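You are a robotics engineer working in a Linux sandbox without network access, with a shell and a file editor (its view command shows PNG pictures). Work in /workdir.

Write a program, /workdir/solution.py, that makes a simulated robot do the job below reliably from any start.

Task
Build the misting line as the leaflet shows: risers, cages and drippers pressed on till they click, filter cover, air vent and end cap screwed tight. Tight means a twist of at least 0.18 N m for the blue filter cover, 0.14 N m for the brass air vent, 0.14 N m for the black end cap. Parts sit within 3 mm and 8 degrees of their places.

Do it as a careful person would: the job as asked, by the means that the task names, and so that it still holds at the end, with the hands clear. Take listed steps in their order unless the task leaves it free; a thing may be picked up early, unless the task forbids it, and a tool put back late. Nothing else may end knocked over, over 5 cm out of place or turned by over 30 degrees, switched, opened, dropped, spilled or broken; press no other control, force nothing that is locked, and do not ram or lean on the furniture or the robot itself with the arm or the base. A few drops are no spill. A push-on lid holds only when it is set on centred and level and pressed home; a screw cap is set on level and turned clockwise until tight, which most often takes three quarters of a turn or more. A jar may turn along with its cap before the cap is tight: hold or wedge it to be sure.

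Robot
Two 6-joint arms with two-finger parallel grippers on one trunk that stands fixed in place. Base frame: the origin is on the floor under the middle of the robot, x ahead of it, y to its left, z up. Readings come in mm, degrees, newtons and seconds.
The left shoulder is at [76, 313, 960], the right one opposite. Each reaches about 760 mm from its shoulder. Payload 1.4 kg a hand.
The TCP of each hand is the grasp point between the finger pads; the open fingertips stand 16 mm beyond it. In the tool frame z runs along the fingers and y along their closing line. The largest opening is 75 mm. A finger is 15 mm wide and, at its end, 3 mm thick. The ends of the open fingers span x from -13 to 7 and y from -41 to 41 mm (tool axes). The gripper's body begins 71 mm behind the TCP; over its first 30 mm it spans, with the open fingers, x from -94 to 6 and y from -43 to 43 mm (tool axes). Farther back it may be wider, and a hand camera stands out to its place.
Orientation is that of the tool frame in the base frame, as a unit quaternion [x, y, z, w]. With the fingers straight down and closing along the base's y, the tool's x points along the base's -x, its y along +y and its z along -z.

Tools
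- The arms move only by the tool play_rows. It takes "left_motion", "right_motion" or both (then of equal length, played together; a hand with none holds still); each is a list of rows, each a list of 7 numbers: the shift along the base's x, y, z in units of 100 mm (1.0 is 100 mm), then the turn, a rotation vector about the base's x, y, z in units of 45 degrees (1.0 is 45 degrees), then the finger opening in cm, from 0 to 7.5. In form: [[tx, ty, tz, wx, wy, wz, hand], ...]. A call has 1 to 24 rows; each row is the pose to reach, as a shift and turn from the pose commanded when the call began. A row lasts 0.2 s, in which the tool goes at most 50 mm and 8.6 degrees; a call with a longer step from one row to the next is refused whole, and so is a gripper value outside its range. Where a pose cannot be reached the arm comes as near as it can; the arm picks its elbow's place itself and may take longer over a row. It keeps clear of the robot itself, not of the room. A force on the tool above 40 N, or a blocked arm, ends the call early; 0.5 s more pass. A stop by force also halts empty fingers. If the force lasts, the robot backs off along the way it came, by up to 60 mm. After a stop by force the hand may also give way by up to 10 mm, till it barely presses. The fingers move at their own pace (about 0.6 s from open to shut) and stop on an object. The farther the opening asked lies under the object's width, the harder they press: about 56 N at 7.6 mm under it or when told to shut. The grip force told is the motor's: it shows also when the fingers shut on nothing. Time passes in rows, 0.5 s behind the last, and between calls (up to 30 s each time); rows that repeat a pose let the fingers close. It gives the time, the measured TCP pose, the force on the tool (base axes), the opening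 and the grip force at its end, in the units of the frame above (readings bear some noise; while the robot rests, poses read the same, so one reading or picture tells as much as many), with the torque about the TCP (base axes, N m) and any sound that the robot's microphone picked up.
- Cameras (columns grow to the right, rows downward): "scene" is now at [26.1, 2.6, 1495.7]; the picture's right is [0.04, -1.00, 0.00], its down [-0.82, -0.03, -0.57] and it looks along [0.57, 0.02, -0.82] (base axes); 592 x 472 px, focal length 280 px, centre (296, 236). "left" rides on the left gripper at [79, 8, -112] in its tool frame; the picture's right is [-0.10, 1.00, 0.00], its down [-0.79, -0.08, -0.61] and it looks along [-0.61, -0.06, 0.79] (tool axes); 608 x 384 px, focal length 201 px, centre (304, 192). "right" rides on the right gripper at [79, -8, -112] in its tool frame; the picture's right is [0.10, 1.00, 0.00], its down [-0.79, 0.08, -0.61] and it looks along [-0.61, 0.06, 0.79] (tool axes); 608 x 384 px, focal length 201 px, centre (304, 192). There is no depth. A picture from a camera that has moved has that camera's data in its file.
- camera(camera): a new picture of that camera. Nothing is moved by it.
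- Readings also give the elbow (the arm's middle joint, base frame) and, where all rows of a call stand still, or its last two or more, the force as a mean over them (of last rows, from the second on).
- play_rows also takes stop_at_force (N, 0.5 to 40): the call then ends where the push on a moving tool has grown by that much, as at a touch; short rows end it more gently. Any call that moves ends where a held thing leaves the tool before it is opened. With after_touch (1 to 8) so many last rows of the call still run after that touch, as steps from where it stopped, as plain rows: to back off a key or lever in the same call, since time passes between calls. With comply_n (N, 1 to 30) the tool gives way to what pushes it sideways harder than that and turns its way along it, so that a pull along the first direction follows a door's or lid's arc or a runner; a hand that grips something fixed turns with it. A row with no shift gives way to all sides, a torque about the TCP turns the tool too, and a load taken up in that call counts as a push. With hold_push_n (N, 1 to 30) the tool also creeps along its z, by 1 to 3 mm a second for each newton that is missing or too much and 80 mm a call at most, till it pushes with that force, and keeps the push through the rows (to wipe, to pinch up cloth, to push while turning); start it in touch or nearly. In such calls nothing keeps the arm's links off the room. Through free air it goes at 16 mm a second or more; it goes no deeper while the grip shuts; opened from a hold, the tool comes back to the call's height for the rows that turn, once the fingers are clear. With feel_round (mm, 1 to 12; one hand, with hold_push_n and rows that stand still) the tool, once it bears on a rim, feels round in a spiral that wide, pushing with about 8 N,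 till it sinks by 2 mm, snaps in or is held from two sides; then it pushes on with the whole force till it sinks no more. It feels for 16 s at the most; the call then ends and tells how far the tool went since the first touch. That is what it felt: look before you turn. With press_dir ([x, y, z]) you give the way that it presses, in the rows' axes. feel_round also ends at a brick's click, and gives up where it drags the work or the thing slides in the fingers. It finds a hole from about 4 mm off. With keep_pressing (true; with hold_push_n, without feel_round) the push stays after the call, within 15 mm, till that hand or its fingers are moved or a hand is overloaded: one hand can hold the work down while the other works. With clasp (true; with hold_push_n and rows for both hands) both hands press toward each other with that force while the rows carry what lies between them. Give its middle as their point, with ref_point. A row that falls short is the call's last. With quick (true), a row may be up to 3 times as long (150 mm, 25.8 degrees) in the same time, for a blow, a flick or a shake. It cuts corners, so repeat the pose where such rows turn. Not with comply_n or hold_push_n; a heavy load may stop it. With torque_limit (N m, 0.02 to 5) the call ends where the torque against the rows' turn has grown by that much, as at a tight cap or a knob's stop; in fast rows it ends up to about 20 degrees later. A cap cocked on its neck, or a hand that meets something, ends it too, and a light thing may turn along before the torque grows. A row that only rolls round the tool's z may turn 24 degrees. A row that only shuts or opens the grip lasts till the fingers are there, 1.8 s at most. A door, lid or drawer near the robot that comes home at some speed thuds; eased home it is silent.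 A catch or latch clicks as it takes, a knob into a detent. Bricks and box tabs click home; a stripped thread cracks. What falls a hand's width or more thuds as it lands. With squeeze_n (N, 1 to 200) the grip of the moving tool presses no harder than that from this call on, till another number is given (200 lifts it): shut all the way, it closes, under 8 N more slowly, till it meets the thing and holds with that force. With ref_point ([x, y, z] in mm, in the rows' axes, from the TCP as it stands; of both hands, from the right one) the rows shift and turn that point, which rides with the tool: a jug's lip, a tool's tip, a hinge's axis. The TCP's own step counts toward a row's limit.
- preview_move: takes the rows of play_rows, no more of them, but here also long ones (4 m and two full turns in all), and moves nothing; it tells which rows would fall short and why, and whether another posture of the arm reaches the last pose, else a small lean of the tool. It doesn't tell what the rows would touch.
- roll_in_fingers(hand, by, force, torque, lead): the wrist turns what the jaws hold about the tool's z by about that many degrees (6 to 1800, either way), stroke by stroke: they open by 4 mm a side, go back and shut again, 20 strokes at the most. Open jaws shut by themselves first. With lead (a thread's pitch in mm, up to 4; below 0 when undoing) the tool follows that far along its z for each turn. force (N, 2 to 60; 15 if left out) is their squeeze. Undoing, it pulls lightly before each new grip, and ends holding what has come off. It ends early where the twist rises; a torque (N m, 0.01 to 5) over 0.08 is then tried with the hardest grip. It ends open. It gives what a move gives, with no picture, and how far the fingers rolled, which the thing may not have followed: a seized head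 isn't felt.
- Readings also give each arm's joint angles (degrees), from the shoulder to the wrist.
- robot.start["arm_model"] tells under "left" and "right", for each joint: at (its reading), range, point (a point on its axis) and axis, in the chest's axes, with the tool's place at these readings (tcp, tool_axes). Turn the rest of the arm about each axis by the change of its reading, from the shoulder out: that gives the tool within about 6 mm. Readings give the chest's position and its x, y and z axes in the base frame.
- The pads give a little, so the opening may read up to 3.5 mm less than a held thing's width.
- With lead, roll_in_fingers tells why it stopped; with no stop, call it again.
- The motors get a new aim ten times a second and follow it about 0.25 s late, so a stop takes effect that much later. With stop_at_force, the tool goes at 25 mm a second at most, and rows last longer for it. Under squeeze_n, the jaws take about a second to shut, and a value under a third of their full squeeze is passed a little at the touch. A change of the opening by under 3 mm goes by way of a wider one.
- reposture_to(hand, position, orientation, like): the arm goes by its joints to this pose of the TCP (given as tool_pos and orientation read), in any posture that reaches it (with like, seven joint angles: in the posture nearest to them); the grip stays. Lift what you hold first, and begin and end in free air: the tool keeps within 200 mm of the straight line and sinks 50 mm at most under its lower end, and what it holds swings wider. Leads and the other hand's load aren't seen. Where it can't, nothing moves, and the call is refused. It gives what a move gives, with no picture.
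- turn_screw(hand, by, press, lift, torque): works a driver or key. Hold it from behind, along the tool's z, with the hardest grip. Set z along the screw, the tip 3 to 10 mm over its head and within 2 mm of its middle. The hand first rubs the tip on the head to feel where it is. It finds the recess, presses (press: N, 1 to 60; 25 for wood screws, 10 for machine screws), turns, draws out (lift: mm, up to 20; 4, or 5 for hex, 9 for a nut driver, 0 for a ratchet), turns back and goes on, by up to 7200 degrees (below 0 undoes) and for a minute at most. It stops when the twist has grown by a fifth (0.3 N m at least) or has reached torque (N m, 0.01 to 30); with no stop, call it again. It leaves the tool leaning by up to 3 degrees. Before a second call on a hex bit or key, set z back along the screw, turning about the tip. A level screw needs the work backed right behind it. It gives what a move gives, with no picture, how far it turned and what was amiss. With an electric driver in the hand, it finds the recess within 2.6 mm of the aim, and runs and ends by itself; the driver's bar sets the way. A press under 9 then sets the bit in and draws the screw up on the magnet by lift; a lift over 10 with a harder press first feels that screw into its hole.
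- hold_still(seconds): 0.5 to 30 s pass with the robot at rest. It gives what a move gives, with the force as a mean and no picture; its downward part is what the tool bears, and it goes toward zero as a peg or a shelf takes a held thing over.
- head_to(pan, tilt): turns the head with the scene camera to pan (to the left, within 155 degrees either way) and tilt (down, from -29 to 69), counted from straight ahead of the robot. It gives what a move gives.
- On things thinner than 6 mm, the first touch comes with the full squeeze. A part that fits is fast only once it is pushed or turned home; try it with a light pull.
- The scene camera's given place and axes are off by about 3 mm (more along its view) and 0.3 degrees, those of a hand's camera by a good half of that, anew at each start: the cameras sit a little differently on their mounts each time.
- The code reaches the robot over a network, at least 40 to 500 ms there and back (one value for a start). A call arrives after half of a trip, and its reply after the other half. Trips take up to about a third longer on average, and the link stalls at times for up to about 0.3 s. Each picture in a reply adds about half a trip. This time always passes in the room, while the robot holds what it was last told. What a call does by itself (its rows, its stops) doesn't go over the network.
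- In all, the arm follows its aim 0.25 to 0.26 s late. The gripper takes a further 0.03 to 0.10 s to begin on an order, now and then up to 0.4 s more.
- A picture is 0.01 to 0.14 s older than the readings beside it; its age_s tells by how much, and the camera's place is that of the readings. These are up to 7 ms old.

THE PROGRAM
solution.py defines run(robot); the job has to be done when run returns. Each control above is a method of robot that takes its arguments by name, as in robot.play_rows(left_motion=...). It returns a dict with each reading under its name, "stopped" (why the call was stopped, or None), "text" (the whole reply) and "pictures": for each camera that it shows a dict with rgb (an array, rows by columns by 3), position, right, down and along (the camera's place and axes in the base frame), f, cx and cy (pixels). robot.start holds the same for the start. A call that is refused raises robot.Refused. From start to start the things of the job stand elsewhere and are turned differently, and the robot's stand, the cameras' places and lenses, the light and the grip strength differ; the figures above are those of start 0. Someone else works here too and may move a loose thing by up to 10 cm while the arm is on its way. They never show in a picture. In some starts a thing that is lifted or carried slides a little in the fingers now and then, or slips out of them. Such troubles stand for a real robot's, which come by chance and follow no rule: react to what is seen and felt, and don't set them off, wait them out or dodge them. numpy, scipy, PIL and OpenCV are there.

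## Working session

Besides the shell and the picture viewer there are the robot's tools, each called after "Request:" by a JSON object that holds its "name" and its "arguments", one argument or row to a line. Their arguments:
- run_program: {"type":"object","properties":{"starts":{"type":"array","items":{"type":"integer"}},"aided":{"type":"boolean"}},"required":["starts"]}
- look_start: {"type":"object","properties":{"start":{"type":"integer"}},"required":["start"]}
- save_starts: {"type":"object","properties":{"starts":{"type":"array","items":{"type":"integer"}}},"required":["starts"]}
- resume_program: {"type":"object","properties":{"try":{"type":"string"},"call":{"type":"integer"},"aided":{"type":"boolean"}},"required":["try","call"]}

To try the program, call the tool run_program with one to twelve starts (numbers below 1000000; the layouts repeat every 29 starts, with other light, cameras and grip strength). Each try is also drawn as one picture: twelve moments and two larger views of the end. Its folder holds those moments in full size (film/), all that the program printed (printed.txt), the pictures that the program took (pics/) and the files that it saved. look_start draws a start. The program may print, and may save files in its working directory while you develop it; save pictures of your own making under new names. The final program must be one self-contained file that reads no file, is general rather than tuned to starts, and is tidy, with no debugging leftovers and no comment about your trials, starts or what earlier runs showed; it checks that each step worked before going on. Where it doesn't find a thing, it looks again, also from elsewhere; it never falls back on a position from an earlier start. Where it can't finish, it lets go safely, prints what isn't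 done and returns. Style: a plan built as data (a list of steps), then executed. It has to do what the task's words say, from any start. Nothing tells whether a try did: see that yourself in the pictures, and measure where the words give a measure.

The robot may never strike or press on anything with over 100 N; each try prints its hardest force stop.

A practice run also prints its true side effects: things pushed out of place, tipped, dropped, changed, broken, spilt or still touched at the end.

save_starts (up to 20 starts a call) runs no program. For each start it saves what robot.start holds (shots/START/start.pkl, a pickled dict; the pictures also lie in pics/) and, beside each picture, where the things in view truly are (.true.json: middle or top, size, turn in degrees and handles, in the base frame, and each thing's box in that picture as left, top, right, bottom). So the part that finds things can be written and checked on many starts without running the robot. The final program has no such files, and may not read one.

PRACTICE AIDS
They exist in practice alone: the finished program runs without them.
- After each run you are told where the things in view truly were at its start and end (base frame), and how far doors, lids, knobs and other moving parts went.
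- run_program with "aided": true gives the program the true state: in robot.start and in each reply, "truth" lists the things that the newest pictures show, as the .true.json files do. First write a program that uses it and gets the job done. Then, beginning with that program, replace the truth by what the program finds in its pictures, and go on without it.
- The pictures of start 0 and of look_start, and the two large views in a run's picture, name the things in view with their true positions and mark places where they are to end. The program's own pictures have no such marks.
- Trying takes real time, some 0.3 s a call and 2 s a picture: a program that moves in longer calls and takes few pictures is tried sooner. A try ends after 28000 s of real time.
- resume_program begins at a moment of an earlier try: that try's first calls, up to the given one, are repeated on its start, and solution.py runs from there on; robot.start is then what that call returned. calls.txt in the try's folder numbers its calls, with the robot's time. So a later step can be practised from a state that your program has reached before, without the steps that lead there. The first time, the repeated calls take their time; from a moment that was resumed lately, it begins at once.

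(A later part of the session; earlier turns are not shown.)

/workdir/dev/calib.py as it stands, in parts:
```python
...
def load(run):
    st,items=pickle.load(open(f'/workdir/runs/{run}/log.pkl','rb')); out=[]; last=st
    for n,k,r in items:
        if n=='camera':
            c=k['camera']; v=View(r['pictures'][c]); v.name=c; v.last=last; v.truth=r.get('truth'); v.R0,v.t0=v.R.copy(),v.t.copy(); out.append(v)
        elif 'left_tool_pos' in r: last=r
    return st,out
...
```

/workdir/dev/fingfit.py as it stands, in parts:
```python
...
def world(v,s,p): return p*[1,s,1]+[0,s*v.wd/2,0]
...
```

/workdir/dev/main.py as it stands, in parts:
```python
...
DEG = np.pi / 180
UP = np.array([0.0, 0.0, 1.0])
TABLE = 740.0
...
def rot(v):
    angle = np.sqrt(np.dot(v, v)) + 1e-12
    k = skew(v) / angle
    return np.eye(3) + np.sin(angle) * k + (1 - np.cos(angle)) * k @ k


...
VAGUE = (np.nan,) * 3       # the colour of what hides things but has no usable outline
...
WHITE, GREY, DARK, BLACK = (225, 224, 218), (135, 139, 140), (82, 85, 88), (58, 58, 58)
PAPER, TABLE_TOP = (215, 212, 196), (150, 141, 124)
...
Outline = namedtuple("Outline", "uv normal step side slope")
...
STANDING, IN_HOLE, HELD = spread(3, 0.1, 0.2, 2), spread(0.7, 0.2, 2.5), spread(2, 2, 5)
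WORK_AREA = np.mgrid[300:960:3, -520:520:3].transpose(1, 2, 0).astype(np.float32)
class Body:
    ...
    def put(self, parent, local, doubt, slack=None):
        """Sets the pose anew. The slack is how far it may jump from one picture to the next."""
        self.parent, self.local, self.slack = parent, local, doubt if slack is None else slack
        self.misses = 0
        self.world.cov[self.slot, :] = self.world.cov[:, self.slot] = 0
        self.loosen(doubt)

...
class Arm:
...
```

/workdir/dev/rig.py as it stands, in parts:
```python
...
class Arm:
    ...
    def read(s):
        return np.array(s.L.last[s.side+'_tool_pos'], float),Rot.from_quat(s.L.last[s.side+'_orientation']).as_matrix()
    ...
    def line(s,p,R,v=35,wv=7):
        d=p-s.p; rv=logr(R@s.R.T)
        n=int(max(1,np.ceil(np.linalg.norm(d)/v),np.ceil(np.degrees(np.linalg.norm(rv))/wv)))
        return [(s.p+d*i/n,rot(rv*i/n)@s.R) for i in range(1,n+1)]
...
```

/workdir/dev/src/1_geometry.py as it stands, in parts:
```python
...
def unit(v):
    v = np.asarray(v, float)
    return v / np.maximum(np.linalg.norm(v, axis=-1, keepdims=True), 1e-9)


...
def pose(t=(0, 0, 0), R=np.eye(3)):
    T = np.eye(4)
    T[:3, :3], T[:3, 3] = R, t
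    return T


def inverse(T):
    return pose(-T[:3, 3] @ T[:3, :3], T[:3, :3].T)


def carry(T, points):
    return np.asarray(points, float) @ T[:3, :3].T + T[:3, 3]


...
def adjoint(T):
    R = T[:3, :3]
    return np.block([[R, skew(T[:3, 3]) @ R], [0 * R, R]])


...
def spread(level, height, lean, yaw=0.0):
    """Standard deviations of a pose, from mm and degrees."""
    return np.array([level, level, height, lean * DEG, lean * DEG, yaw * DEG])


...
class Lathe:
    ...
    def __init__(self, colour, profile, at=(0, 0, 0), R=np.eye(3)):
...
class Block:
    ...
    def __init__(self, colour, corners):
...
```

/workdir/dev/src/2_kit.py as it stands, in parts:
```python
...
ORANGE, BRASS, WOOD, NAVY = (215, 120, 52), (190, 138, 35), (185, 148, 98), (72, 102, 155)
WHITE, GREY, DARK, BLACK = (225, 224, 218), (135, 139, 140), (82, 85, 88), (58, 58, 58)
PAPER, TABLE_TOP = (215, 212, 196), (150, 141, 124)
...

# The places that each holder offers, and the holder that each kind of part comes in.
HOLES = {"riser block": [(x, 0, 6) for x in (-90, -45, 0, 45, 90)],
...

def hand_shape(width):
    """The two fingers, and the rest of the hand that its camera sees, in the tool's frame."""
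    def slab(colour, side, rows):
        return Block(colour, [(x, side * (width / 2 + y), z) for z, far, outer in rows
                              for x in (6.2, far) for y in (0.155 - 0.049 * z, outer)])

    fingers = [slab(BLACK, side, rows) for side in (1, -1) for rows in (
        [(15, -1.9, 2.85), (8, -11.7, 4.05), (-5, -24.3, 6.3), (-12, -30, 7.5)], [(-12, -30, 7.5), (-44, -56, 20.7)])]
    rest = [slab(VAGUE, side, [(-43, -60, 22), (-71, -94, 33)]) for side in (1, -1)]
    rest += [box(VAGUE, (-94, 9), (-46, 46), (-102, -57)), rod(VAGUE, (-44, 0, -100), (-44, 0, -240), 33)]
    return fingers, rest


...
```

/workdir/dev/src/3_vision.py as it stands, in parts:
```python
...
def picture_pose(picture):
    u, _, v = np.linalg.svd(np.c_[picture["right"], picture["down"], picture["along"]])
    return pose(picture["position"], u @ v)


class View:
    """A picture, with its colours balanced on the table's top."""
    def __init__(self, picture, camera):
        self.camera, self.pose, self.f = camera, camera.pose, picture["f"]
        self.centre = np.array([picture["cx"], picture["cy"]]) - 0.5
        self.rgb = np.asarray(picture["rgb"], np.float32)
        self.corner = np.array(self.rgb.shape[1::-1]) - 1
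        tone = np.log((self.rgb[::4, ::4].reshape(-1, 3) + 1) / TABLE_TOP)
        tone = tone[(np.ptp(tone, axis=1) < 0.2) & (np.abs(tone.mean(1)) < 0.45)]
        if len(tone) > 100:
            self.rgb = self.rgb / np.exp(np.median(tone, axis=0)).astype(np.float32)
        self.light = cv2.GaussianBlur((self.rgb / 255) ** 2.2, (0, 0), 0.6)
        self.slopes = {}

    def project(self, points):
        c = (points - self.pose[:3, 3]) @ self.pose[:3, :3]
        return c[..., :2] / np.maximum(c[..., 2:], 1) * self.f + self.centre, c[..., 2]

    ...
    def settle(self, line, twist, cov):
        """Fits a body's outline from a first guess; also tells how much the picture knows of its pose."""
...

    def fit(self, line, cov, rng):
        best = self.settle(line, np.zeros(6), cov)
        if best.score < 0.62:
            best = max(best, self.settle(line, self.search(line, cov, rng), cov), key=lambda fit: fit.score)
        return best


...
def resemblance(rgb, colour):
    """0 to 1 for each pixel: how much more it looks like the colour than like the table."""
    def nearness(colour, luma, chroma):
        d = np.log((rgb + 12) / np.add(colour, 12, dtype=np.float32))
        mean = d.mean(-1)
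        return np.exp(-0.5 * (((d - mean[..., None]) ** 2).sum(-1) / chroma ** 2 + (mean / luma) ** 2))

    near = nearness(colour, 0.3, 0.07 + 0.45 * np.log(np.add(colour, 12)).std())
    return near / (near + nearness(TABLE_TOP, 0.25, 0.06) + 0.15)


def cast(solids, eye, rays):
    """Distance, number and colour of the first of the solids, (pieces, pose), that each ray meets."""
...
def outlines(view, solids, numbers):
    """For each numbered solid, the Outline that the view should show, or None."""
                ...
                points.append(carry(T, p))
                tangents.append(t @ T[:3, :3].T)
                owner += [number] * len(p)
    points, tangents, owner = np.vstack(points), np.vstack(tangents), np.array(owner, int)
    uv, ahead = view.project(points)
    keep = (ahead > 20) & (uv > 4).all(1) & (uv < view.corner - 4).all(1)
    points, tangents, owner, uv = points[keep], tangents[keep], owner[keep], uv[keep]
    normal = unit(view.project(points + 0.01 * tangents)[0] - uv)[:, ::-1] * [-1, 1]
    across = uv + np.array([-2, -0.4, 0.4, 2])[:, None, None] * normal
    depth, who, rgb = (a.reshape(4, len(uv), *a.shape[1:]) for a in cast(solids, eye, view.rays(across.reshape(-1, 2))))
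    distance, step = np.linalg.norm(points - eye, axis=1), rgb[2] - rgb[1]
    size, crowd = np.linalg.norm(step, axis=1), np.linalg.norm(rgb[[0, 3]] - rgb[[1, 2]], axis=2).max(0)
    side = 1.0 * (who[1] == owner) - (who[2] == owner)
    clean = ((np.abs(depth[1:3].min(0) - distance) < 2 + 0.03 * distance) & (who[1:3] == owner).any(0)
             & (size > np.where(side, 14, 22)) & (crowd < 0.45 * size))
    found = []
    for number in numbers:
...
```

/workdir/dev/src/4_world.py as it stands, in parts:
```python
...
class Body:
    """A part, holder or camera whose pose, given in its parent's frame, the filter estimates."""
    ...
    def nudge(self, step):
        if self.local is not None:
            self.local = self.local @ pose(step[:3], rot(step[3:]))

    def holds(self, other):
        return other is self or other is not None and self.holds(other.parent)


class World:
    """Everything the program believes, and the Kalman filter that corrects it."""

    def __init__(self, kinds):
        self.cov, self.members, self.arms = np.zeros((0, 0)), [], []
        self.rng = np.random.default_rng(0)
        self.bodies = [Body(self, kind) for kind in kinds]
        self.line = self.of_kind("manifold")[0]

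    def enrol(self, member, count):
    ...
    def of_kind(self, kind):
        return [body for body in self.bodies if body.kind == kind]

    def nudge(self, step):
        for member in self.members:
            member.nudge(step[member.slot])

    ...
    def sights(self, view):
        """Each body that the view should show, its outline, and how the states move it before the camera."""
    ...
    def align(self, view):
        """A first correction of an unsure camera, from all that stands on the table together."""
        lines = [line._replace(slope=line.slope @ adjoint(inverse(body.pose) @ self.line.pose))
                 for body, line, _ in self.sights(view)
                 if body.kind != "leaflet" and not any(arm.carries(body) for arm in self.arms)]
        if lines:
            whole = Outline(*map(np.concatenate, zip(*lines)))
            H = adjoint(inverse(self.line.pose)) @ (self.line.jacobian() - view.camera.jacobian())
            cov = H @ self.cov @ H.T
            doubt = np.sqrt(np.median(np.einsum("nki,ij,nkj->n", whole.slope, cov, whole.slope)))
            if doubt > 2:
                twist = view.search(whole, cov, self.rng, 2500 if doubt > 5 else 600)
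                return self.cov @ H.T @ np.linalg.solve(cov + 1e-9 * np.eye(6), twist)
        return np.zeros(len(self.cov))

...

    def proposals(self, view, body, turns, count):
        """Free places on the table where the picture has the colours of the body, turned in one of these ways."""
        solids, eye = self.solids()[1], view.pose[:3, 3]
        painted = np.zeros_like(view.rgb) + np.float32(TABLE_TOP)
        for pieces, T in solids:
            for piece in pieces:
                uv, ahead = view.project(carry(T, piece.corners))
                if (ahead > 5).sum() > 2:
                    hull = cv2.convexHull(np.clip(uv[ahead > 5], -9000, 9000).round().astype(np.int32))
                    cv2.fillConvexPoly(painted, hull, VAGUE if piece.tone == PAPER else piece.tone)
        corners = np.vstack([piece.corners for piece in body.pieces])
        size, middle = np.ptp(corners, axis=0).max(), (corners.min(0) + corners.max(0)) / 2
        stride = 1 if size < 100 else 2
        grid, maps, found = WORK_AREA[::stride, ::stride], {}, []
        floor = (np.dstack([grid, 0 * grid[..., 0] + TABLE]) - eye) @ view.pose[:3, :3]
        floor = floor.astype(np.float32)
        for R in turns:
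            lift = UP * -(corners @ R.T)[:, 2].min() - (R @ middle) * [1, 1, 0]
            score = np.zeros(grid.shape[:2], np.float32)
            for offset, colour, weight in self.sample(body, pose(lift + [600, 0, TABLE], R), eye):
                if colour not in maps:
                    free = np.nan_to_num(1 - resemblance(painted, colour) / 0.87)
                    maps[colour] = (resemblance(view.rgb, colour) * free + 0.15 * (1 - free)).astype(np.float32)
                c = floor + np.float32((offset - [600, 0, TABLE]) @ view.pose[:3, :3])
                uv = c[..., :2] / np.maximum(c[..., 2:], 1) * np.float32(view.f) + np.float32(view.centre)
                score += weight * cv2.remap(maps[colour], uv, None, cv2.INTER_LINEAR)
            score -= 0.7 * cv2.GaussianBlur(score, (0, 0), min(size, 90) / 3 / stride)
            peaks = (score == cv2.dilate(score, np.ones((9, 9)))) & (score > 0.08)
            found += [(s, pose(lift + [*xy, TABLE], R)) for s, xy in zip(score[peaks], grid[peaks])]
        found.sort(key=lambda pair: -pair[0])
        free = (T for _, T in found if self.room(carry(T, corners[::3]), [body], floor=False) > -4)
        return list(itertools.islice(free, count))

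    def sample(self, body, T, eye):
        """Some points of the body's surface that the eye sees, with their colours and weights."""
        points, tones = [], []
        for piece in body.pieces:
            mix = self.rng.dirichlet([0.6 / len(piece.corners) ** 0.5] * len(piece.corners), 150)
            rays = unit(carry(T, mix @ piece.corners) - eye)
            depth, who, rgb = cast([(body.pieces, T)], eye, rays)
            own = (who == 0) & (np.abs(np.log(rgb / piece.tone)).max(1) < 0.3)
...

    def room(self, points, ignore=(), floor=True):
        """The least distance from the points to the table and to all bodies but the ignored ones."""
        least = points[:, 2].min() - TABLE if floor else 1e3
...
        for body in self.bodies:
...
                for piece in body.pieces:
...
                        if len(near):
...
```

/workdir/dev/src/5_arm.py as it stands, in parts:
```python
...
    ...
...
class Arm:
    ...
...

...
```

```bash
        low, high = points.min(0), points.max(0)
        for body in self.bodies:
            if body.known and body not in ignore:
                T = body.pose
                for piece in body.pieces:
                    middle = carry(T, piece.middle)
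                    if np.linalg.norm(middle - np.clip(middle, low, high)) < piece.size + min(least, 30):
                        near = points[((points - middle) ** 2).sum(1) < (piece.size + 30) ** 2]
                        if len(near):
                            least = min(least, piece.distance(carry(inverse(T), near)).min())
        return min(least, 30)


E
cat > 5_arm.py <<'E'
# ---------------------------------------------------------------- the arms

JOINTS = [0, 1, 3, 4, 5, 6]     # the third of the seven readings belongs to no joint


class Chain:
    """The nominal kinematics of one arm."""

    def __init__(self, start, side):
        model = start["arm_model"][side]
        chest = pose(start["chest position"], np.transpose(start["chest axes"]))
        self.zero, self.limits = np.radians(model["at"])[JOINTS], np.radians(model["range"])[JOINTS]
        self.points = carry(chest, model["point"])[JOINTS]
        self.axes = unit(np.array(model["axis"])[JOINTS] @ chest[:3, :3].T)
        u, _, v = np.linalg.svd(chest[:3, :3] @ np.transpose(model["tool_axes"]))
        self.tool = pose(carry(chest, model["tcp"]), u @ v)

    def forward(self, q):
        """The tool's pose, and a point on each joint's axis with its direction."""
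        R, t, points, axes = np.eye(3), np.zeros(3), [], []
        for point, axis, angle in zip(self.points, self.axes, q - self.zero):
            points.append(R @ point + t)
            axes.append(R @ axis)
            R = R @ rot(axis * angle)
            t = points[-1] - R @ point
        return pose(t, R) @ self.tool, np.array(points), np.array(axes)

    def solve(self, T, q=None):
        """Joint angles for a pose, or None."""
        if q is None:
            q = np.array([self.heading(T[:3, 3]) * self.axes[0, 2], 0.7, 1.4, 0.5, 1.57, 0])
        weight = np.array([1, 1, 1, 200, 200, 200])
        for _ in range(16):
            now, points, axes = self.forward(q)
            error = gap(now, T) * weight
            if np.abs(error).max() < 0.03:
                return q
            J = np.c_[np.cross(axes, now[:3, 3] - points), axes].T * weight[:, None]
            step = np.linalg.solve(J.T @ J + 4 * np.eye(6), J.T @ error)
            q = np.clip(q + step * min(1, 0.5 / np.abs(step).max()), *self.limits.T)
        return None

    def heading(self, point):
        return np.arctan2(*(point - self.points[0])[1::-1])

    def weights(self, q):
        """The torque of gravity on each joint, roughly, in N m."""
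        tool, points, axes = self.forward(q)
        masses = [(2, points[1:3].mean(0), 1.3), (3, points[2:4].mean(0), 1.0), (4, points[4], 0.4),
                  (5, points[5], 0.35), (6, carry(tool, [-35, 0, -95]), 0.75)]
        levers = np.cross(axes, UP)
        return sum(0.00981 * kg * (np.arange(6) < n) * (levers * (at - points)).sum(1) for n, at, kg in masses)


class Arm:
    """Where one hand truly is: its readings, and the joints' offset, play and sag and the stand's shift."""

    parent, known = None, True
    PLAY = 0.12 * DEG

    def __init__(self, world, start, side):
        self.world, self.side, self.chain = world, side, Chain(start, side)
        self.slot, self.errors = world.enrol(self, 21), np.zeros(21)
        self.errors[15] = 0.4 * DEG
        world.cov[self.slot, self.slot] = np.diag(np.r_[
            np.radians([0.4, 0.6, 0.7, 2.5, 1.2, 2.5]), [self.PLAY] * 6, np.radians([0, 0.06, 0.1, 0.3, 0.3, 0.3]),
            7, 7, 5] ** 2)
        self.fingers, self.camera, self.load = Body(world, "fingers"), Body(world, "camera"), None
        self.fingers.put(self, np.eye(4), np.zeros(6))
        self.q, self.width, self.bias, self.pictures = np.radians(start[side + "_joint angles"])[JOINTS], None, 0, 0
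        self.update(start)
        R = self.reading[:3, :3].T @ picture_pose(start["pictures"][side])[:3, :3]
        self.mount = pose((79, 7.7 if side == "left" else -7.7, -112.4), R)
        self.camera.put(self, self.mount, spread(1.2, 2.2, 0.2, 0.2))
        self.aim, self.opening = self.reading, self.width
        world.arms.append(self)

    def update(self, reply):
        """Takes in the readings of a reply; joints that have moved have a new play."""
        side, cov = self.side, self.world.cov
        self.told = pose(reply[side + "_tool_pos"], Rotation.from_quat(reply[side + "_orientation"]).as_matrix())
        self.reading = pose(self.bias + np.zeros(3)) @ self.told
        self.force, self.torque = np.array(reply[side + "_force"]), np.array(reply[side + "_torque"])
        before, self.q = self.q, np.radians(reply[side + "_joint angles"])[JOINTS]
        travel = np.abs(self.q - before)
        kept, play = np.exp(-travel / (1.5 * DEG)), self.slot.start + np.arange(6, 12)
        self.errors[6:12] *= kept
        cov[play] *= kept[:, None]
        cov[:, play] *= kept
        cov[play, play] += (1 - kept ** 2) * self.PLAY ** 2
        cov[play - 6, play - 6] += travel * (0.08 * DEG) ** 2
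        if self.width is None or abs(reply[side + "_width"] - self.width) > 0.15:
            self.width = reply[side + "_width"]
            self.fingers.pieces, self.rest = hand_shape(self.width)
        self.refresh()

    def pictured(self, picture):
        """A picture's own pose is the newest reading; it also shows the bias of the others."""
        self.reading = picture_pose(picture) @ inverse(self.mount)
        self.pictures += 1
        self.bias = self.bias + (self.reading[:3, 3] - self.told[:3, 3] - self.bias) / min(self.pictures, 10)
        self.refresh()

    def bend(self, q):
        return self.errors[:6] + self.errors[6:12] + self.errors[12:18] * self.chain.weights(q)

    def refresh(self):
        bent, self.joints, self.axes = self.chain.forward(self.q + self.bend(self.q))
        self.joints += self.errors[18:]
        self.pose = pose(self.errors[18:]) @ bent @ inverse(self.chain.forward(self.q)[0]) @ self.reading

    def nudge(self, step):
        self.errors += step
        self.refresh()

    def jacobian(self):
        J, twists = np.zeros((6, len(self.world.cov))), np.c_[np.cross(self.joints, self.axes), self.axes].T
        J[:, self.slot] = np.c_[twists, twists, twists * self.chain.weights(self.q), np.eye(6, 3)]
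        return J

    def solids(self):
        return [(self.rest, self.pose), ([rod(VAGUE, *self.joints[i:i + 2], 55) for i in (1, 2)], np.eye(4))]

    def carries(self, body):
        return body.parent is self

    def angles(self, T, near=None):
        """The joint readings at which the hand truly has the pose T, or None if that is too near a limit."""
        q = self.chain.solve(pose(-self.errors[18:]) @ T, near)
        if q is not None:
            q = q - self.bend(q)
            margin = np.radians([[3, 3, 16, 3, 8, 3], [3, 3, 3, 3, 8, 3]])
            if (q > self.chain.limits[:, 0] + margin[0]).all() and (q < self.chain.limits[:, 1] - margin[1]).all():
                return q
        return None


E
cat > ../build.sh <<'E'
#!/bin/bash
cd /workdir/dev; cat src/[0-9]*.py > main.py
E
chmod +x ../build.sh; ../build.sh
cat > ../tfind.py <<'E'
import sys,pickle,json,time
from main import *
from PIL import Image
np.set_printoptions(suppress=True,linewidth=160,precision=2)
KINDS=["manifold","leaflet","riser block","nozzle block","seal stand","seal","green riser","yellow riser","blue riser"]+["dripper"]*2+["nozzle"]*3+["cover","vent","screen","end cap"]+["cage"]*3+["spinner"]*3
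NAMES={'seal':'rubber seal','screen':'filter screen','cover':'blue filter cover','vent':'brass air vent','end cap':'black end cap','dripper':'red dripper','nozzle':'orange nozzle','spinner':'white spinner','cage':'grey cage'}
def draw(w,v,scale=3,crop=None):
    im=cv2.resize(np.clip(v.rgb,0,255).astype(np.uint8),None,fx=scale,fy=scale,interpolation=cv2.INTER_CUBIC)
    for b,l,H in w.sights(v):
        off,q=v.match(l,l.uv,1.5)
        for uv,o,qq in zip(l.uv,off,q):
            x,y=((uv+.5)*scale-.5).round().astype(int); im[y:y+2,x:x+2]=(0,255,0) if qq>.3 and abs(o)<.7 else (255,0,255)
    if crop is not None: im=im[int(crop[1]*scale):int(crop[3]*scale),int(crop[0]*scale):int(crop[2]*scale)]
    return np.ascontiguousarray(im[::-1,::-1]) if v.camera.parent else im
def compare(w,truth):
    out=[]
    for b in w.bodies:
        ts=[t for t in truth if t['name']==NAMES.get(b.kind,b.kind)]
        if not b.known: out.append(f'{b.kind}:NONE'); continue
        if not ts: continue
        d=min(np.linalg.norm(b.pose[:2,3]-t['centre'][:2]) for t in ts)
        if d>5: out.append(f'{b.kind}:{d:.0f}({b.score or 0:.2f})')
    return ' '.join(out)
if __name__=='__main__':
    ims=[]
    for k in map(int,sys.argv[1:]):
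        st=pickle.load(open(f'/workdir/shots/{k}/start.pkl','rb')); t0=time.time()
        truth=[t for c in('scene','left','right') for t in json.load(open(f'/workdir/shots/{k}/pics/000_{c}.true.json'))['things']]
        w=World(KINDS); L,R=Arm(w,st,'left'),Arm(w,st,'right'); head=Body(w,'camera'); head.put(None,picture_pose(st['pictures']['scene']),spread(2,3,.3,.3))
        v=View(st['pictures']['scene'],head)
        for b in w.bodies: w.find(v,b)
        t1=time.time(); w.observe(v)
        print(k,f'{t1-t0:.1f}s {time.time()-t1:.1f}s',w.line.pose[:2,3] if w.line.known else None,compare(w,truth),'| low',[(b.kind,round(b.score,2)) for b in w.bodies if b.score and b.score<.58])
        c=v.project(np.array([[560,0,760.]]))[0][0]; ims.append(draw(w,v,3,[c[0]-145,c[1]-100,c[0]-145+290,c[1]+50])[:449,:869])
    if len(ims)%2==0: Image.fromarray(np.vstack([np.hstack(ims[i:i+2]) for i in range(0,min(len(ims),6),2)])).save('/workdir/tmp/a.png')
E
cd ..; python3 tfind.py 1 5 6 8 14 22
```

```text
1 5.4s 0.1s [625.25 227.56] seal:NONE screen:528(0.68) cage:6(0.86) cage:6(0.85) cage:NONE spinner:NONE spinner:NONE spinner:NONE | low [('seal stand', np.float64(0.54)), ('yellow riser', np.float64(0.56))]
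5 5.3s 0.1s [623.93 228.69] seal stand:NONE seal:NONE green riser:NONE yellow riser:NONE blue riser:NONE dripper:NONE dripper:NONE screen:525(0.66) cage:332(0.62) spinner:483(0.67) spinner:NONE spinner:NONE | low []
6 5.2s 0.1s [625.88 227.46] seal:NONE yellow riser:NONE nozzle:NONE nozzle:NONE nozzle:NONE spinner:NONE spinner:NONE spinner:NONE | low []
8 5.1s 0.1s [622.26 286.2 ] seal:NONE green riser:6(0.84) yellow riser:6(0.65) blue riser:6(0.86) dripper:5(0.93) dripper:5(0.86) nozzle:5(0.77) nozzle:5(0.71) nozzle:NONE screen:6(0.84) cage:6(0.80) cage:5(0.69) spinner:763(0.53) spinner:735(0.47) spinner:NONE | low [('spinner', np.float64(0.53)), ('spinner', np.float64(0.47))]
14 5.2s 0.2s [626.46 229.02] seal stand:NONE seal:NONE nozzle:NONE nozzle:NONE cage:NONE spinner:481(0.58) spinner:NONE spinner:NONE | low [('spinner', np.float64(0.58))]
22 5.3s 0.1s [624.16 228.36] nozzle block:NONE seal:NONE nozzle:NONE nozzle:NONE nozzle:NONE cage:711(0.46) cage:687(0.49) spinner:539(0.00) spinner:480(0.54) spinner:354(0.52) | low [('cage', np.float64(0.46)), ('cage', np.float64(0.49)), ('spinner', np.float64(0.54)), ('spinner', np.float64(0.52))]
```

View /workdir/tmp/a.png

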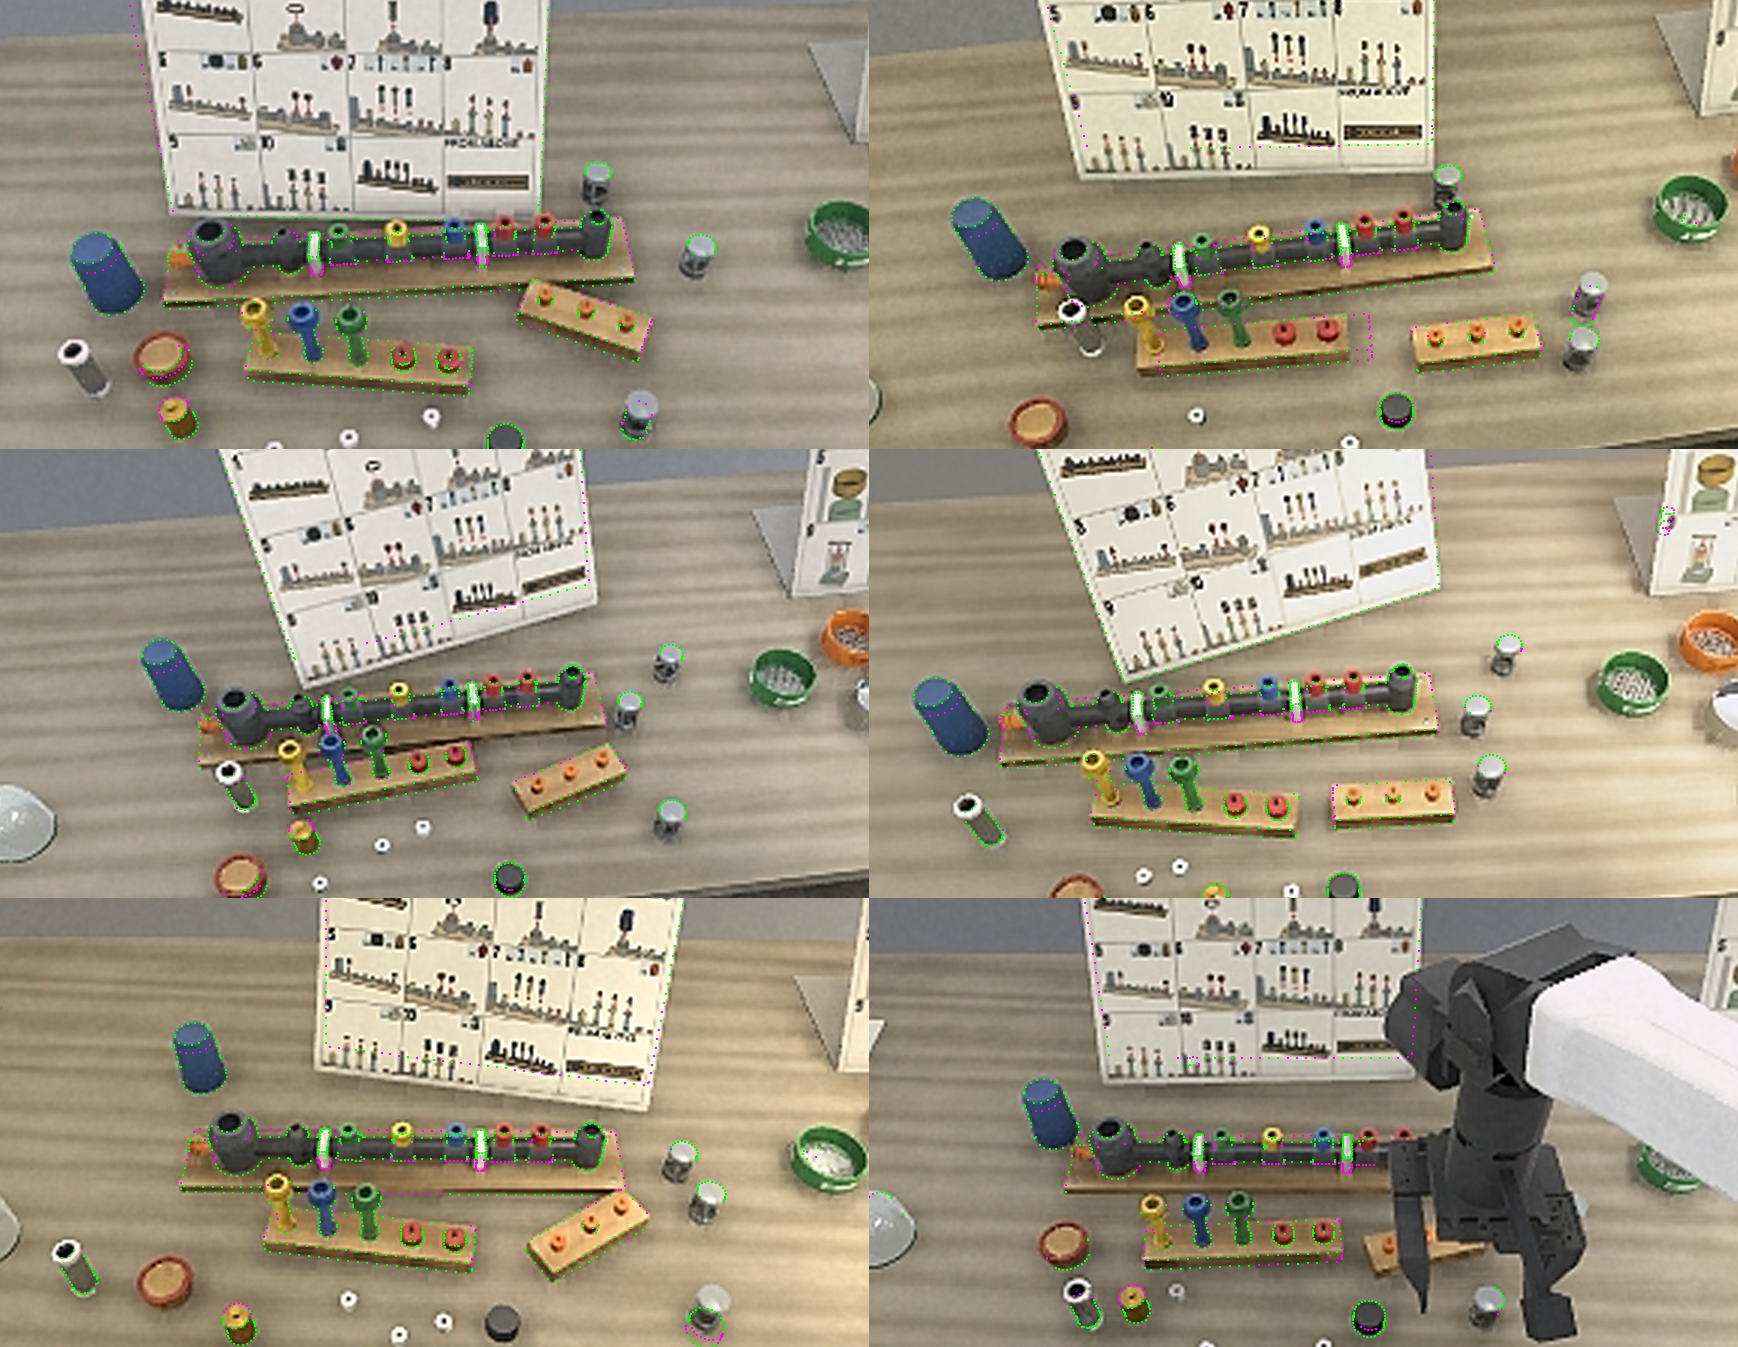

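```bash
cd /workdir/dev; cat > rep.py <<'E'
"""usage in python: from rep import rep, between"""
import glob
def _f(old):
    hits=[f for f in sorted(glob.glob('/workdir/dev/src/*.py')) if old in open(f).read()]
    assert len(hits)==1 and open(hits[0]).read().count(old)==1,(hits,old[:70]); return hits[0]
def rep(old,new):
    f=_f(old); s=open(f).read(); open(f,'w').write(s.replace(old,new))
def between(a,b,new):
    f=_f(a); s=open(f).read(); i=s.index(a); j=s.index(b,i+len(a)) if b else len(s); open(f,'w').write(s[:i]+new+s[j:])
E
python3 - <<'E'
from rep import *
between('# The places that each holder offers','def hand_shape','''# The parts that come in holders, each with the place of its foot there, and those that stand on the table.
PACKED = {"riser block": [("yellow riser", -90, 6), ("blue riser", -45, 6), ("green riser", 0, 6),
                          ("dripper", 45, 6), ("dripper", 90, 6)],
          "nozzle block": [("nozzle", x, 14) for x in (-43.3, 0, 43.3)],
          "seal stand": [("seal", 0, 15.7)]}
LOOSE = ["cover", "vent", "screen", "end cap"] + ["cage"] * 3 + ["spinner"] * 3
YAWS = {"manifold": range(-130, -49, 3), "leaflet": range(-130, -49, 4), "riser block": range(0, 360, 6),
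        "nozzle block": range(0, 180, 7)}


''')
rep('''    def __init__(self, kinds):
        self.cov, self.members, self.arms = np.zeros((0, 0)), [], []
        self.rng = np.random.default_rng(0)
        self.bodies = [Body(self, kind) for kind in kinds]
        self.line = self.of_kind("manifold")[0]
''','''    def __init__(self):
        self.cov, self.members, self.arms = np.zeros((0, 0)), [], []
        self.rng = np.random.default_rng(0)
        self.bodies = [Body(self, kind) for kind in ["manifold", "leaflet", *PACKED, *LOOSE]]
        self.line = self.bodies[0]
        for holder, parts in PACKED.items():
            for kind, x, z in parts:
                self.bodies.append(Body(self, kind))
                self.bodies[-1].put(self.of_kind(holder)[0], pose((x, 0, z)), IN_HOLE)
''')
rep('''
    def holds(self, other):
        return other is self or other is not None and self.holds(other.parent)
''','''
    def family(self):
        """The body and the parts in it, each with its pose in the body's frame."""
        return [(self, np.eye(4))] + [(part, part.local) for part in self.world.bodies
                                      if part.parent is self and part.local is not None]
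''')
between('''        lines = [line._replace(''','''            H = adjoint(inverse(self.line.pose))''','''        lines = [(body, line) for body, line, _ in self.sights(view)
                 if body.kind != "leaflet" and body.parent not in self.arms]
        if lines:
            whole = joined(lines, self.line.pose)
''')
rep('''class World:''','''def joined(lines, frame):
    """The outlines of several bodies as one, moving with a common frame."""
    lines = [line._replace(slope=line.slope @ adjoint(inverse(body.pose) @ frame)) for body, line in lines]
    return Outline(*map(np.concatenate, zip(*lines)))


class World:''')
rep('''    def carries(self, body):
        return body.parent is self

''','')
between('    def proposals(self','    def room(self','''    def proposals(self, view, body, turns, count):
        """Free places on the table where the picture has the colours of the body, turned in one of these ways."""
        painted = np.zeros_like(view.rgb) + np.float32(TABLE_TOP)
        for pieces, T in self.solids()[1]:
            for piece in pieces:
                uv, ahead = view.project(carry(T, piece.corners))
                if (ahead > 5).sum() > 2:
                    hull = cv2.convexHull(np.clip(uv[ahead > 5], -9000, 9000).round().astype(np.int32))
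                    cv2.fillConvexPoly(painted, hull, VAGUE if piece.tone == PAPER else piece.tone)
        corners = np.vstack([piece.corners for piece in body.pieces])
        size, middle = np.ptp(corners, axis=0).max(), (corners.min(0) + corners.max(0)) / 2
        stride, centre = 1 if size < 100 else 2, [550, 0, TABLE]
        grid, maps, found = WORK_AREA[::stride, ::stride], {}, []
        floor = carry(inverse(view.pose), np.dstack([grid, 0 * grid[..., 0] + TABLE])).astype(np.float32)
        for R in turns:
            lift = UP * -(corners @ R.T)[:, 2].min() - (R @ middle) * [1, 1, 0]
            score = np.zeros(grid.shape[:2], np.float32)
            for point, colour, weight in self.sample(body, pose(lift + centre, R), view.pose[:3, 3]):
                if colour not in maps:
                    free = np.nan_to_num(1 - resemblance(painted, colour) / 0.87)
                    maps[colour] = (resemblance(view.rgb, colour) * free + 0.15 * (1 - free)).astype(np.float32)
                c = floor + np.float32((point - centre) @ view.pose[:3, :3])
                uv = c[..., :2] / np.maximum(c[..., 2:], 1) * np.float32(view.f) + np.float32(view.centre)
                score += weight * cv2.remap(maps[colour], uv, None, cv2.INTER_LINEAR)
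            score -= 0.7 * cv2.GaussianBlur(score, (0, 0), min(size, 90) / 3 / stride)
            peaks = (score == cv2.dilate(score, np.ones((9, 9)))) & (score > 0.12)
            found += [(s, pose(lift + [*xy, TABLE], R)) for s, xy in zip(score[peaks], grid[peaks])]
        found.sort(key=lambda pair: -pair[0])
        free = ((s, T) for s, T in found if self.room(carry(T, corners[::3]), floor=False) > -4)
        return list(itertools.islice(free, count))

    def sample(self, body, T, eye):
        """Some points of the body and its parts that the eye sees, with their colours and weights."""
        solids, points, tones = [(member.pieces, T @ local) for member, local in body.family()], [], []
        pieces = [(number, piece, at) for number, (pieces, at) in enumerate(solids) for piece in pieces]
        for number, piece, at in pieces:
            mix = self.rng.dirichlet([0.6 / len(piece.corners) ** 0.5] * len(piece.corners), 150)
            rays = unit(carry(at, mix @ piece.corners) - eye)
            depth, who, rgb = cast([solids[number]], eye, rays)
            own = (who == 0) & (np.abs(np.log(rgb / piece.tone)).max(1) < 0.3)
            points += list((eye + rays * depth[:, None])[own][:max(36 // len(pieces), 2)])
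            tones += [piece.tone] * (len(points) - len(tones))
        return [(point, tone, 1 / tones.count(tone) / len(set(tones))) for point, tone in zip(points, tones)]

    def trial(self, view, body, doubt):
        """Moves a body, with the parts in it, onto the nearest outline that fits. Gives the score."""
        members, score = [member for member, _ in body.family()], 0
        for _ in range(2):
            bodies, solids = self.solids()
            lines = outlines(view, solids, [bodies.index(member) for member in members])
            if any(lines):
                whole = joined([pair for pair in zip(members, lines) if pair[1]], body.pose)
                fit = view.fit(whole, np.diag(doubt ** 2), self.rng, 0.85)
                body.nudge(fit.twist)
                score = fit.score
        return score

    def find(self, view, body, lying=False):
        """Looks for one body, whose place isn't known, all over a picture. Tells whether it was found."""
        if lying:
            doubt, turns = spread(3, 3, 8), [rot(UP * a * DEG) @ rot([0, 90 * DEG, 0]) for a in range(0, 360, 20)]
        else:
            doubt, turns = STANDING, [rot(UP * yaw * DEG) for yaw in YAWS.get(body.kind, [0])]
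        body.parent, body.local, best = None, None, (0.75, None)
        for colour, body.local in self.proposals(view, body, turns, 12 if lying else 5):
            score = self.trial(view, body, doubt * (5 if body.kind == "leaflet" else 1.3))
            if score > 0.5 and score + colour > best[0]:
                best = (score + colour, body.local)
        body.local = None
        if best[1] is not None:
            body.put(None, best[1], doubt, 0 * doubt if body is self.line else doubt)
        body.best=best[0]
        return body.known

''')
rep('''    def fit(self, line, cov, rng):
        best = self.settle(line, np.zeros(6), cov)
        if best.score < 0.62:''','''    def fit(self, line, cov, rng, enough=0.62):
        best = self.settle(line, np.zeros(6), cov)
        if best.score < enough:''')
rep("np.array([-2, -0.4, 0.4, 2])","np.array([-1.6, -0.4, 0.4, 1.6])")
E
./build.sh; sed -i 's/World(KINDS)/World()/; s/for b in w.bodies: w.find(v,b)/for b in w.bodies:\n            if b.parent is None: w.find(v,b)/; s/if d>5: out.append(f.*/if d>(9 if b.kind!="leaflet" else 20): out.append(f"{b.kind}:{d:.0f}({b.score or 0:.2f},{getattr(b,'"'best'"',0):.2f})")/; s/,.| low.,.*/,"|"," ".join(f"{b.best:.2f}" for b in w.bodies[:15]))/' tfind.py; python3 tfind.py 1 5 6 8 14 22 3 12 18 19 20 13 7
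```

```text
1 7.9s 0.2s [625.   227.52] screen:529(0.62,1.26) cage:167(0.52,0.99) spinner:357(0.54,1.13) | 1.24 1.06 1.49 1.38 1.45 1.68 1.21 1.26 1.50 1.42 1.42 0.99 1.41 1.36 1.13
5 7.6s 0.2s [623.49 228.75] screen:525(0.66,1.33) end cap:NONE cage:327(0.00,1.16) spinner:NONE spinner:NONE spinner:483(0.67,1.14) | 1.18 1.07 1.44 1.33 1.35 1.62 1.26 1.33 0.75 1.21 1.06 1.16 0.75 0.75 1.14
6 8.0s 0.1s [625.87 227.63] spinner:640(0.69,1.17) spinner:502(0.67,1.10) spinner:NONE | 1.21 0.98 1.39 1.42 1.45 1.67 1.21 1.46 1.52 1.44 1.42 1.40 1.17 1.10 0.75
8 7.7s 0.1s [622.22 286.22] end cap:NONE spinner:472(0.68,1.15) spinner:NONE spinner:NONE | 1.22 0.98 1.52 1.25 1.43 1.62 1.30 1.51 0.75 1.23 1.20 1.10 1.15 0.75 0.75
14 7.6s 0.2s [626.2  228.75] screen:656(0.56,1.22) cage:400(0.00,1.06) cage:401(0.00,0.98) spinner:305(0.53,1.01) spinner:311(0.60,1.08) spinner:482(0.50,0.96) | 1.16 0.91 1.49 1.31 1.33 1.63 1.20 1.22 1.08 1.21 1.06 0.98 1.01 1.08 0.96
22 7.8s 0.1s [623.77 228.44] nozzle block:NONE cage:NONE cage:NONE spinner:357(0.59,1.02) spinner:351(0.57,0.99) spinner:NONE nozzle:NONE nozzle:NONE nozzle:NONE | 1.16 1.02 1.35 0.75 1.45 1.63 1.16 1.45 1.58 1.18 0.75 0.75 1.02 0.99 0.75
3 8.2s 0.2s [626.21 188.66] screen:12(0.78,1.43) cage:10(0.68,1.31) cage:11(0.59,1.20) spinner:10(0.82,1.43) spinner:10(0.82,1.37) spinner:10(0.79,1.25) nozzle:10(0.82,0.00) nozzle:10(0.80,0.00) nozzle:10(0.84,0.00) | 1.23 0.93 1.42 1.43 1.37 1.66 1.23 1.43 1.57 1.51 1.31 1.20 1.43 1.37 1.25
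12 7.8s 0.2s [574.33 177.2 ] spinner:NONE spinner:NONE spinner:NONE | 1.22 0.96 1.41 1.44 1.45 1.66 1.24 1.47 1.60 1.46 1.44 1.41 0.75 0.75 0.75
18 8.0s 0.2s [627.86 232.44] spinner:10(0.85,1.42) spinner:9(0.00,1.40) | 1.13 0.96 1.41 1.39 1.46 1.62 1.32 1.49 1.53 1.30 1.23 1.05 1.42 1.41 1.40
19 7.6s 0.2s [628.88 226.91] screen:683(0.76,1.37) end cap:NONE cage:240(0.00,1.13) spinner:NONE spinner:NONE spinner:NONE | 1.18 0.97 1.43 1.30 1.30 1.58 1.31 1.37 0.75 1.13 1.13 1.11 0.75 0.75 0.75
20 7.8s 0.1s [617.57 224.99] screen:585(0.64,1.24) cage:373(0.00,1.01) spinner:NONE spinner:NONE spinner:NONE | 1.16 1.00 1.42 1.32 1.38 1.64 1.18 1.24 1.28 1.13 1.03 1.01 0.75 0.75 0.75
13 7.9s 0.1s [625.64 232.51] seal stand:NONE cover:NONE screen:NONE spinner:NONE spinner:NONE seal:NONE | 1.17 0.96 1.45 1.38 0.75 0.75 1.19 0.75 1.55 1.39 1.35 1.33 1.46 0.75 0.75
7 7.7s 0.1s [626.57 224.7 ] cover:NONE screen:572(0.53,1.21) end cap:NONE cage:206(0.00,0.95) | 1.11 1.00 1.33 1.37 1.42 0.75 1.19 1.21 0.75 1.07 1.06 0.95 1.38 1.27 1.21
```

```bash
cd /workdir/dev; cat > tcol.py <<'E'
from tfind import *
rows={}
for k in (1,5,6,8,14,3,12,18,19,20):
    st=pickle.load(open(f'/workdir/shots/{k}/start.pkl','rb'))
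    truth=json.load(open(f'/workdir/shots/{k}/pics/000_scene.true.json'))['things']
    w=World(); L,R=Arm(w,st,'left'),Arm(w,st,'right'); head=Body(w,'camera'); head.put(None,picture_pose(st['pictures']['scene']),spread(2,3,.3,.3))
    v=View(st['pictures']['scene'],head); s=f'{k} '
    for x,y in((400,0),(400,-300),(560,330),(750,330)):
        u=v.project(np.array([[x,y,740.]]))[0][0].astype(int); s+=str(np.median(v.rgb[u[1]-8:u[1]+8,u[0]-8:u[0]+8].reshape(-1,3),0).astype(int))
    for n,f in(('white spinner',max),('black end cap',min),('filter screen',max),('grey cage',None)):
        for t in [t for t in truth if t['name']==n][:1]:
            u=v.project(np.array([[*t['centre'][:2],t['foot_top_z'][1]]]))[0][0].round().astype(int); h=3 if f else 1; p=v.rgb[u[1]-h:u[1]+h+1,u[0]-h:u[0]+h+1].reshape(-1,3); o=np.argsort(p.sum(1))
            s+=f' {n[:5]}{(p[o[-6:]] if f is max else p[o[:25]]).mean(0).astype(int)}'
    print(s)
E
python3 tcol.py
```

```text
1 [142 133 118][160 150 133][124 117 105][150 141 125] white[256 233 235] filte[256 233 235] grey [160 165 173]
5 [160 147 118][175 161 127][157 146 117][143 131 111] white[289 289 279] filte[289 289 279] grey [189 192 180]
6 [148 139 124][162 152 135][160 151 135][ 53  74 111] white[272 260 255] filte[279 264 263] grey [169 174 181]
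8 [174 158 133][203 184 153][144 134 111][153 142 120] white[256 253 250] filte[256 254 256] grey [210 209 204]
14 [164 149 120][190 170 136][163 148 120][145 131 107] white[277 266 248] filte[277 266 248] grey [204 202 188]
3 [127 118 103][141 131 112][139 131 113][126 117 104] white[226 221 217] filte[204 200 194] grey [147 149 149]
12 [141 131 113][140 130 110][150 141 125][143 133 115] white[247 243 236] filte[244 240 234] grey [152 158 160]
18 [157 144 117][164 149 122][137 124 102][146 134 109] white[289 278 260] filte[291 285 275] grey [183 185 178]
19 [156 144 114][173 156 121][162 147 116][145 132 111] white[262 252 227] filte[266 255 230] grey [201 200 186]
20 [166 149 116][183 164 129][139 126  99][152 137 109] white[253 238 211] filte[259 245 220] grey [186 183 168]
```

```bash
cd /workdir/dev; python3 - <<'E'
from rep import *
between('''        self.rgb = np.asarray(picture["rgb"], np.float32)''','''        self.light =''','''        self.corner = np.array(picture["rgb"].shape[1::-1]) - 1
        self.rgb = self.balanced(np.asarray(picture["rgb"], np.float32))
''')
rep('''    def project(self, points):''','''    def balanced(self, rgb):
        tone = np.log((rgb[2::4, 2::4] + 1) / TABLE_TOP)
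        rays = self.rays(np.argwhere(tone[..., 0] < np.inf)[:, ::-1] * 4 + 2).reshape(tone.shape)
        floor = self.pose[:3, 3] + rays * (TABLE - self.pose[2, 3]) / np.minimum(rays[..., 2:], -0.01)
        table = (np.abs(floor[..., :2] - [550, 0]) < [200, 500]).all(2)
        gain = np.zeros(3)
        for tint, bright in ((0.35, 0.55), (0.15, 0.4), (0.09, 0.35)):
            plain = table & (np.ptp(tone - gain, axis=2) < tint) & (np.abs((tone - gain).mean(2)) < bright)
            gain = np.median(tone[plain], axis=0) if plain.sum() > 60 else gain
        near = cv2.GaussianBlur(np.dstack([(tone - gain) * plain[..., None], plain]), (0, 0), 5)
        gain = gain + near[..., :3] / (near[..., 3:] + 0.03)
        return rgb * cv2.resize(np.exp(-gain).astype(np.float32), rgb.shape[1::-1])

    def project(self, points):''')
rep('WHITE, GREY, DARK, BLACK = (225, 224, 218), (135, 139, 140)','WHITE, GREY, DARK, BLACK = (230, 228, 224), (140, 143, 145)')
rep('near = nearness(colour, 0.3, 0.07','near = nearness(colour, 0.3, 0.08')
E
./build.sh; python3 tcol.py;  python3 tfind.py 1 5 6 8 14 22 3 12 18 19 20 13 7
```

```text
1 [150 141 123][149 140 123][132 124 110][152 143 125] white[270 246 246] filte[260 236 235] grey [163 168 176]
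5 [149 140 122][148 140 121][152 144 126][139 131 120] white[278 284 299] filte[296 302 317] grey [161 168 173]
6 [148 139 122][147 139 123][153 144 128][ 52  73 107] white[275 264 257] filte[282 268 265] grey [157 163 169]
8 [147 138 120][147 137 120][141 133 115][147 138 121] white[235 238 241] filte[247 249 258] grey [158 164 168]
14 [147 138 121][146 138 121][153 145 128][137 130 114] white[260 259 262] filte[263 262 266] grey [159 164 168]
3 [151 142 125][149 140 123][154 145 127][145 137 123] white[266 264 264] filte[229 226 222] grey [173 179 184]
12 [159 150 132][150 140 122][153 144 128][148 139 121] white[278 277 276] filte[252 249 246] grey [166 174 181]
18 [149 141 123][143 135 117][145 135 118][151 142 124] white[281 278 279] filte[304 305 314] grey [159 166 171]
19 [151 142 125][147 138 120][155 145 127][142 133 124] white[256 252 251] filte[250 246 247] grey [174 179 186]
20 [148 140 122][148 139 122][139 132 116][149 140 123] white[239 237 236] filte[258 255 254] grey [153 158 162]
1 7.6s 0.2s [625.1  227.59] screen:529(0.62,1.29) cage:167(0.55,0.97) spinner:333(0.49,0.96) | 1.25 1.08 1.51 1.36 1.42 1.67 1.18 1.29 1.47 1.38 1.38 0.97 1.40 1.35 0.96
5 7.8s 0.1s [623.41 228.72] spinner:NONE spinner:NONE spinner:NONE | 1.25 1.09 1.46 1.37 1.52 1.64 1.35 1.32 1.53 1.35 1.36 1.22 0.75 0.75 0.75
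6 7.4s 0.1s [625.79 227.6 ] spinner:NONE spinner:640(0.74,1.14) spinner:NONE | 1.22 0.97 1.39 1.41 1.42 1.67 1.19 1.47 1.49 1.39 1.41 1.36 0.75 1.14 0.75
8 7.7s 0.1s [622.2  286.19] spinner:NONE spinner:NONE spinner:NONE | 1.25 0.96 1.51 1.25 1.45 1.62 1.32 1.52 1.48 1.33 1.27 1.21 0.75 0.75 0.75
14 7.7s 0.1s [626.04 228.78] spinner:482(0.58,1.02) spinner:482(0.66,1.16) spinner:NONE | 1.23 1.01 1.52 1.38 1.44 1.66 1.22 1.54 1.44 1.44 1.39 1.33 1.02 1.16 0.75
22 7.4s 0.1s [624.5  228.01] nozzle block:NONE cage:196(0.49,0.91) cage:NONE spinner:NONE spinner:NONE spinner:NONE nozzle:NONE nozzle:NONE nozzle:NONE | 1.20 0.87 1.42 0.75 1.48 1.63 1.12 1.49 1.52 1.19 0.91 0.75 0.75 0.75 0.75
3 7.5s 0.2s [625.85 188.99] screen:12(0.79,1.45) cage:9(0.90,1.45) cage:10(0.69,1.25) cage:11(0.60,1.14) spinner:10(0.79,1.43) spinner:10(0.81,1.41) spinner:10(0.79,1.35) nozzle:10(0.83,0.00) nozzle:10(0.82,0.00) nozzle:10(0.84,0.00) | 1.26 1.05 1.50 1.41 1.36 1.65 1.17 1.45 1.52 1.45 1.25 1.14 1.43 1.41 1.35
12 7.4s 0.1s [574.18 177.16] spinner:387(0.61,1.10) spinner:NONE spinner:323(0.67,1.18) | 1.24 1.08 1.47 1.42 1.51 1.66 1.21 1.47 1.52 1.43 1.40 1.36 1.10 0.75 1.18
18 7.6s 0.1s [628.14 232.33] screen:NONE spinner:10(0.86,1.45) spinner:9(0.00,1.40) | 1.20 0.90 1.43 1.41 1.42 1.63 1.30 0.75 1.57 1.34 1.25 1.13 1.45 1.42 1.40
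19 7.1s 0.2s [630.49 227.15] cage:240(0.00,1.06) spinner:NONE spinner:NONE spinner:NONE | 1.26 0.95 1.47 1.37 1.34 1.60 1.38 1.43 1.52 1.37 1.29 1.06 0.75 0.75 0.75
20 7.6s 0.2s [617.18 224.8 ] spinner:NONE spinner:324(0.00,1.01) spinner:310(0.60,1.08) seal:10(0.91,0.00) | 1.26 1.16 1.48 1.41 1.49 1.67 1.21 1.45 1.52 1.40 1.34 1.26 0.75 1.01 1.08
13 7.5s 0.1s [625.63 232.46] seal stand:NONE cover:NONE screen:NONE spinner:NONE spinner:NONE seal:NONE | 1.21 0.97 1.49 1.37 0.75 0.75 1.15 0.75 1.47 1.31 1.31 1.29 0.75 1.45 0.75
7 7.8s 0.1s [626.78 224.74] cover:NONE screen:572(0.53,1.18) cage:NONE | 1.20 0.96 1.36 1.40 1.44 0.75 1.18 1.18 1.51 1.25 1.25 0.75 1.42 1.41 1.30
```

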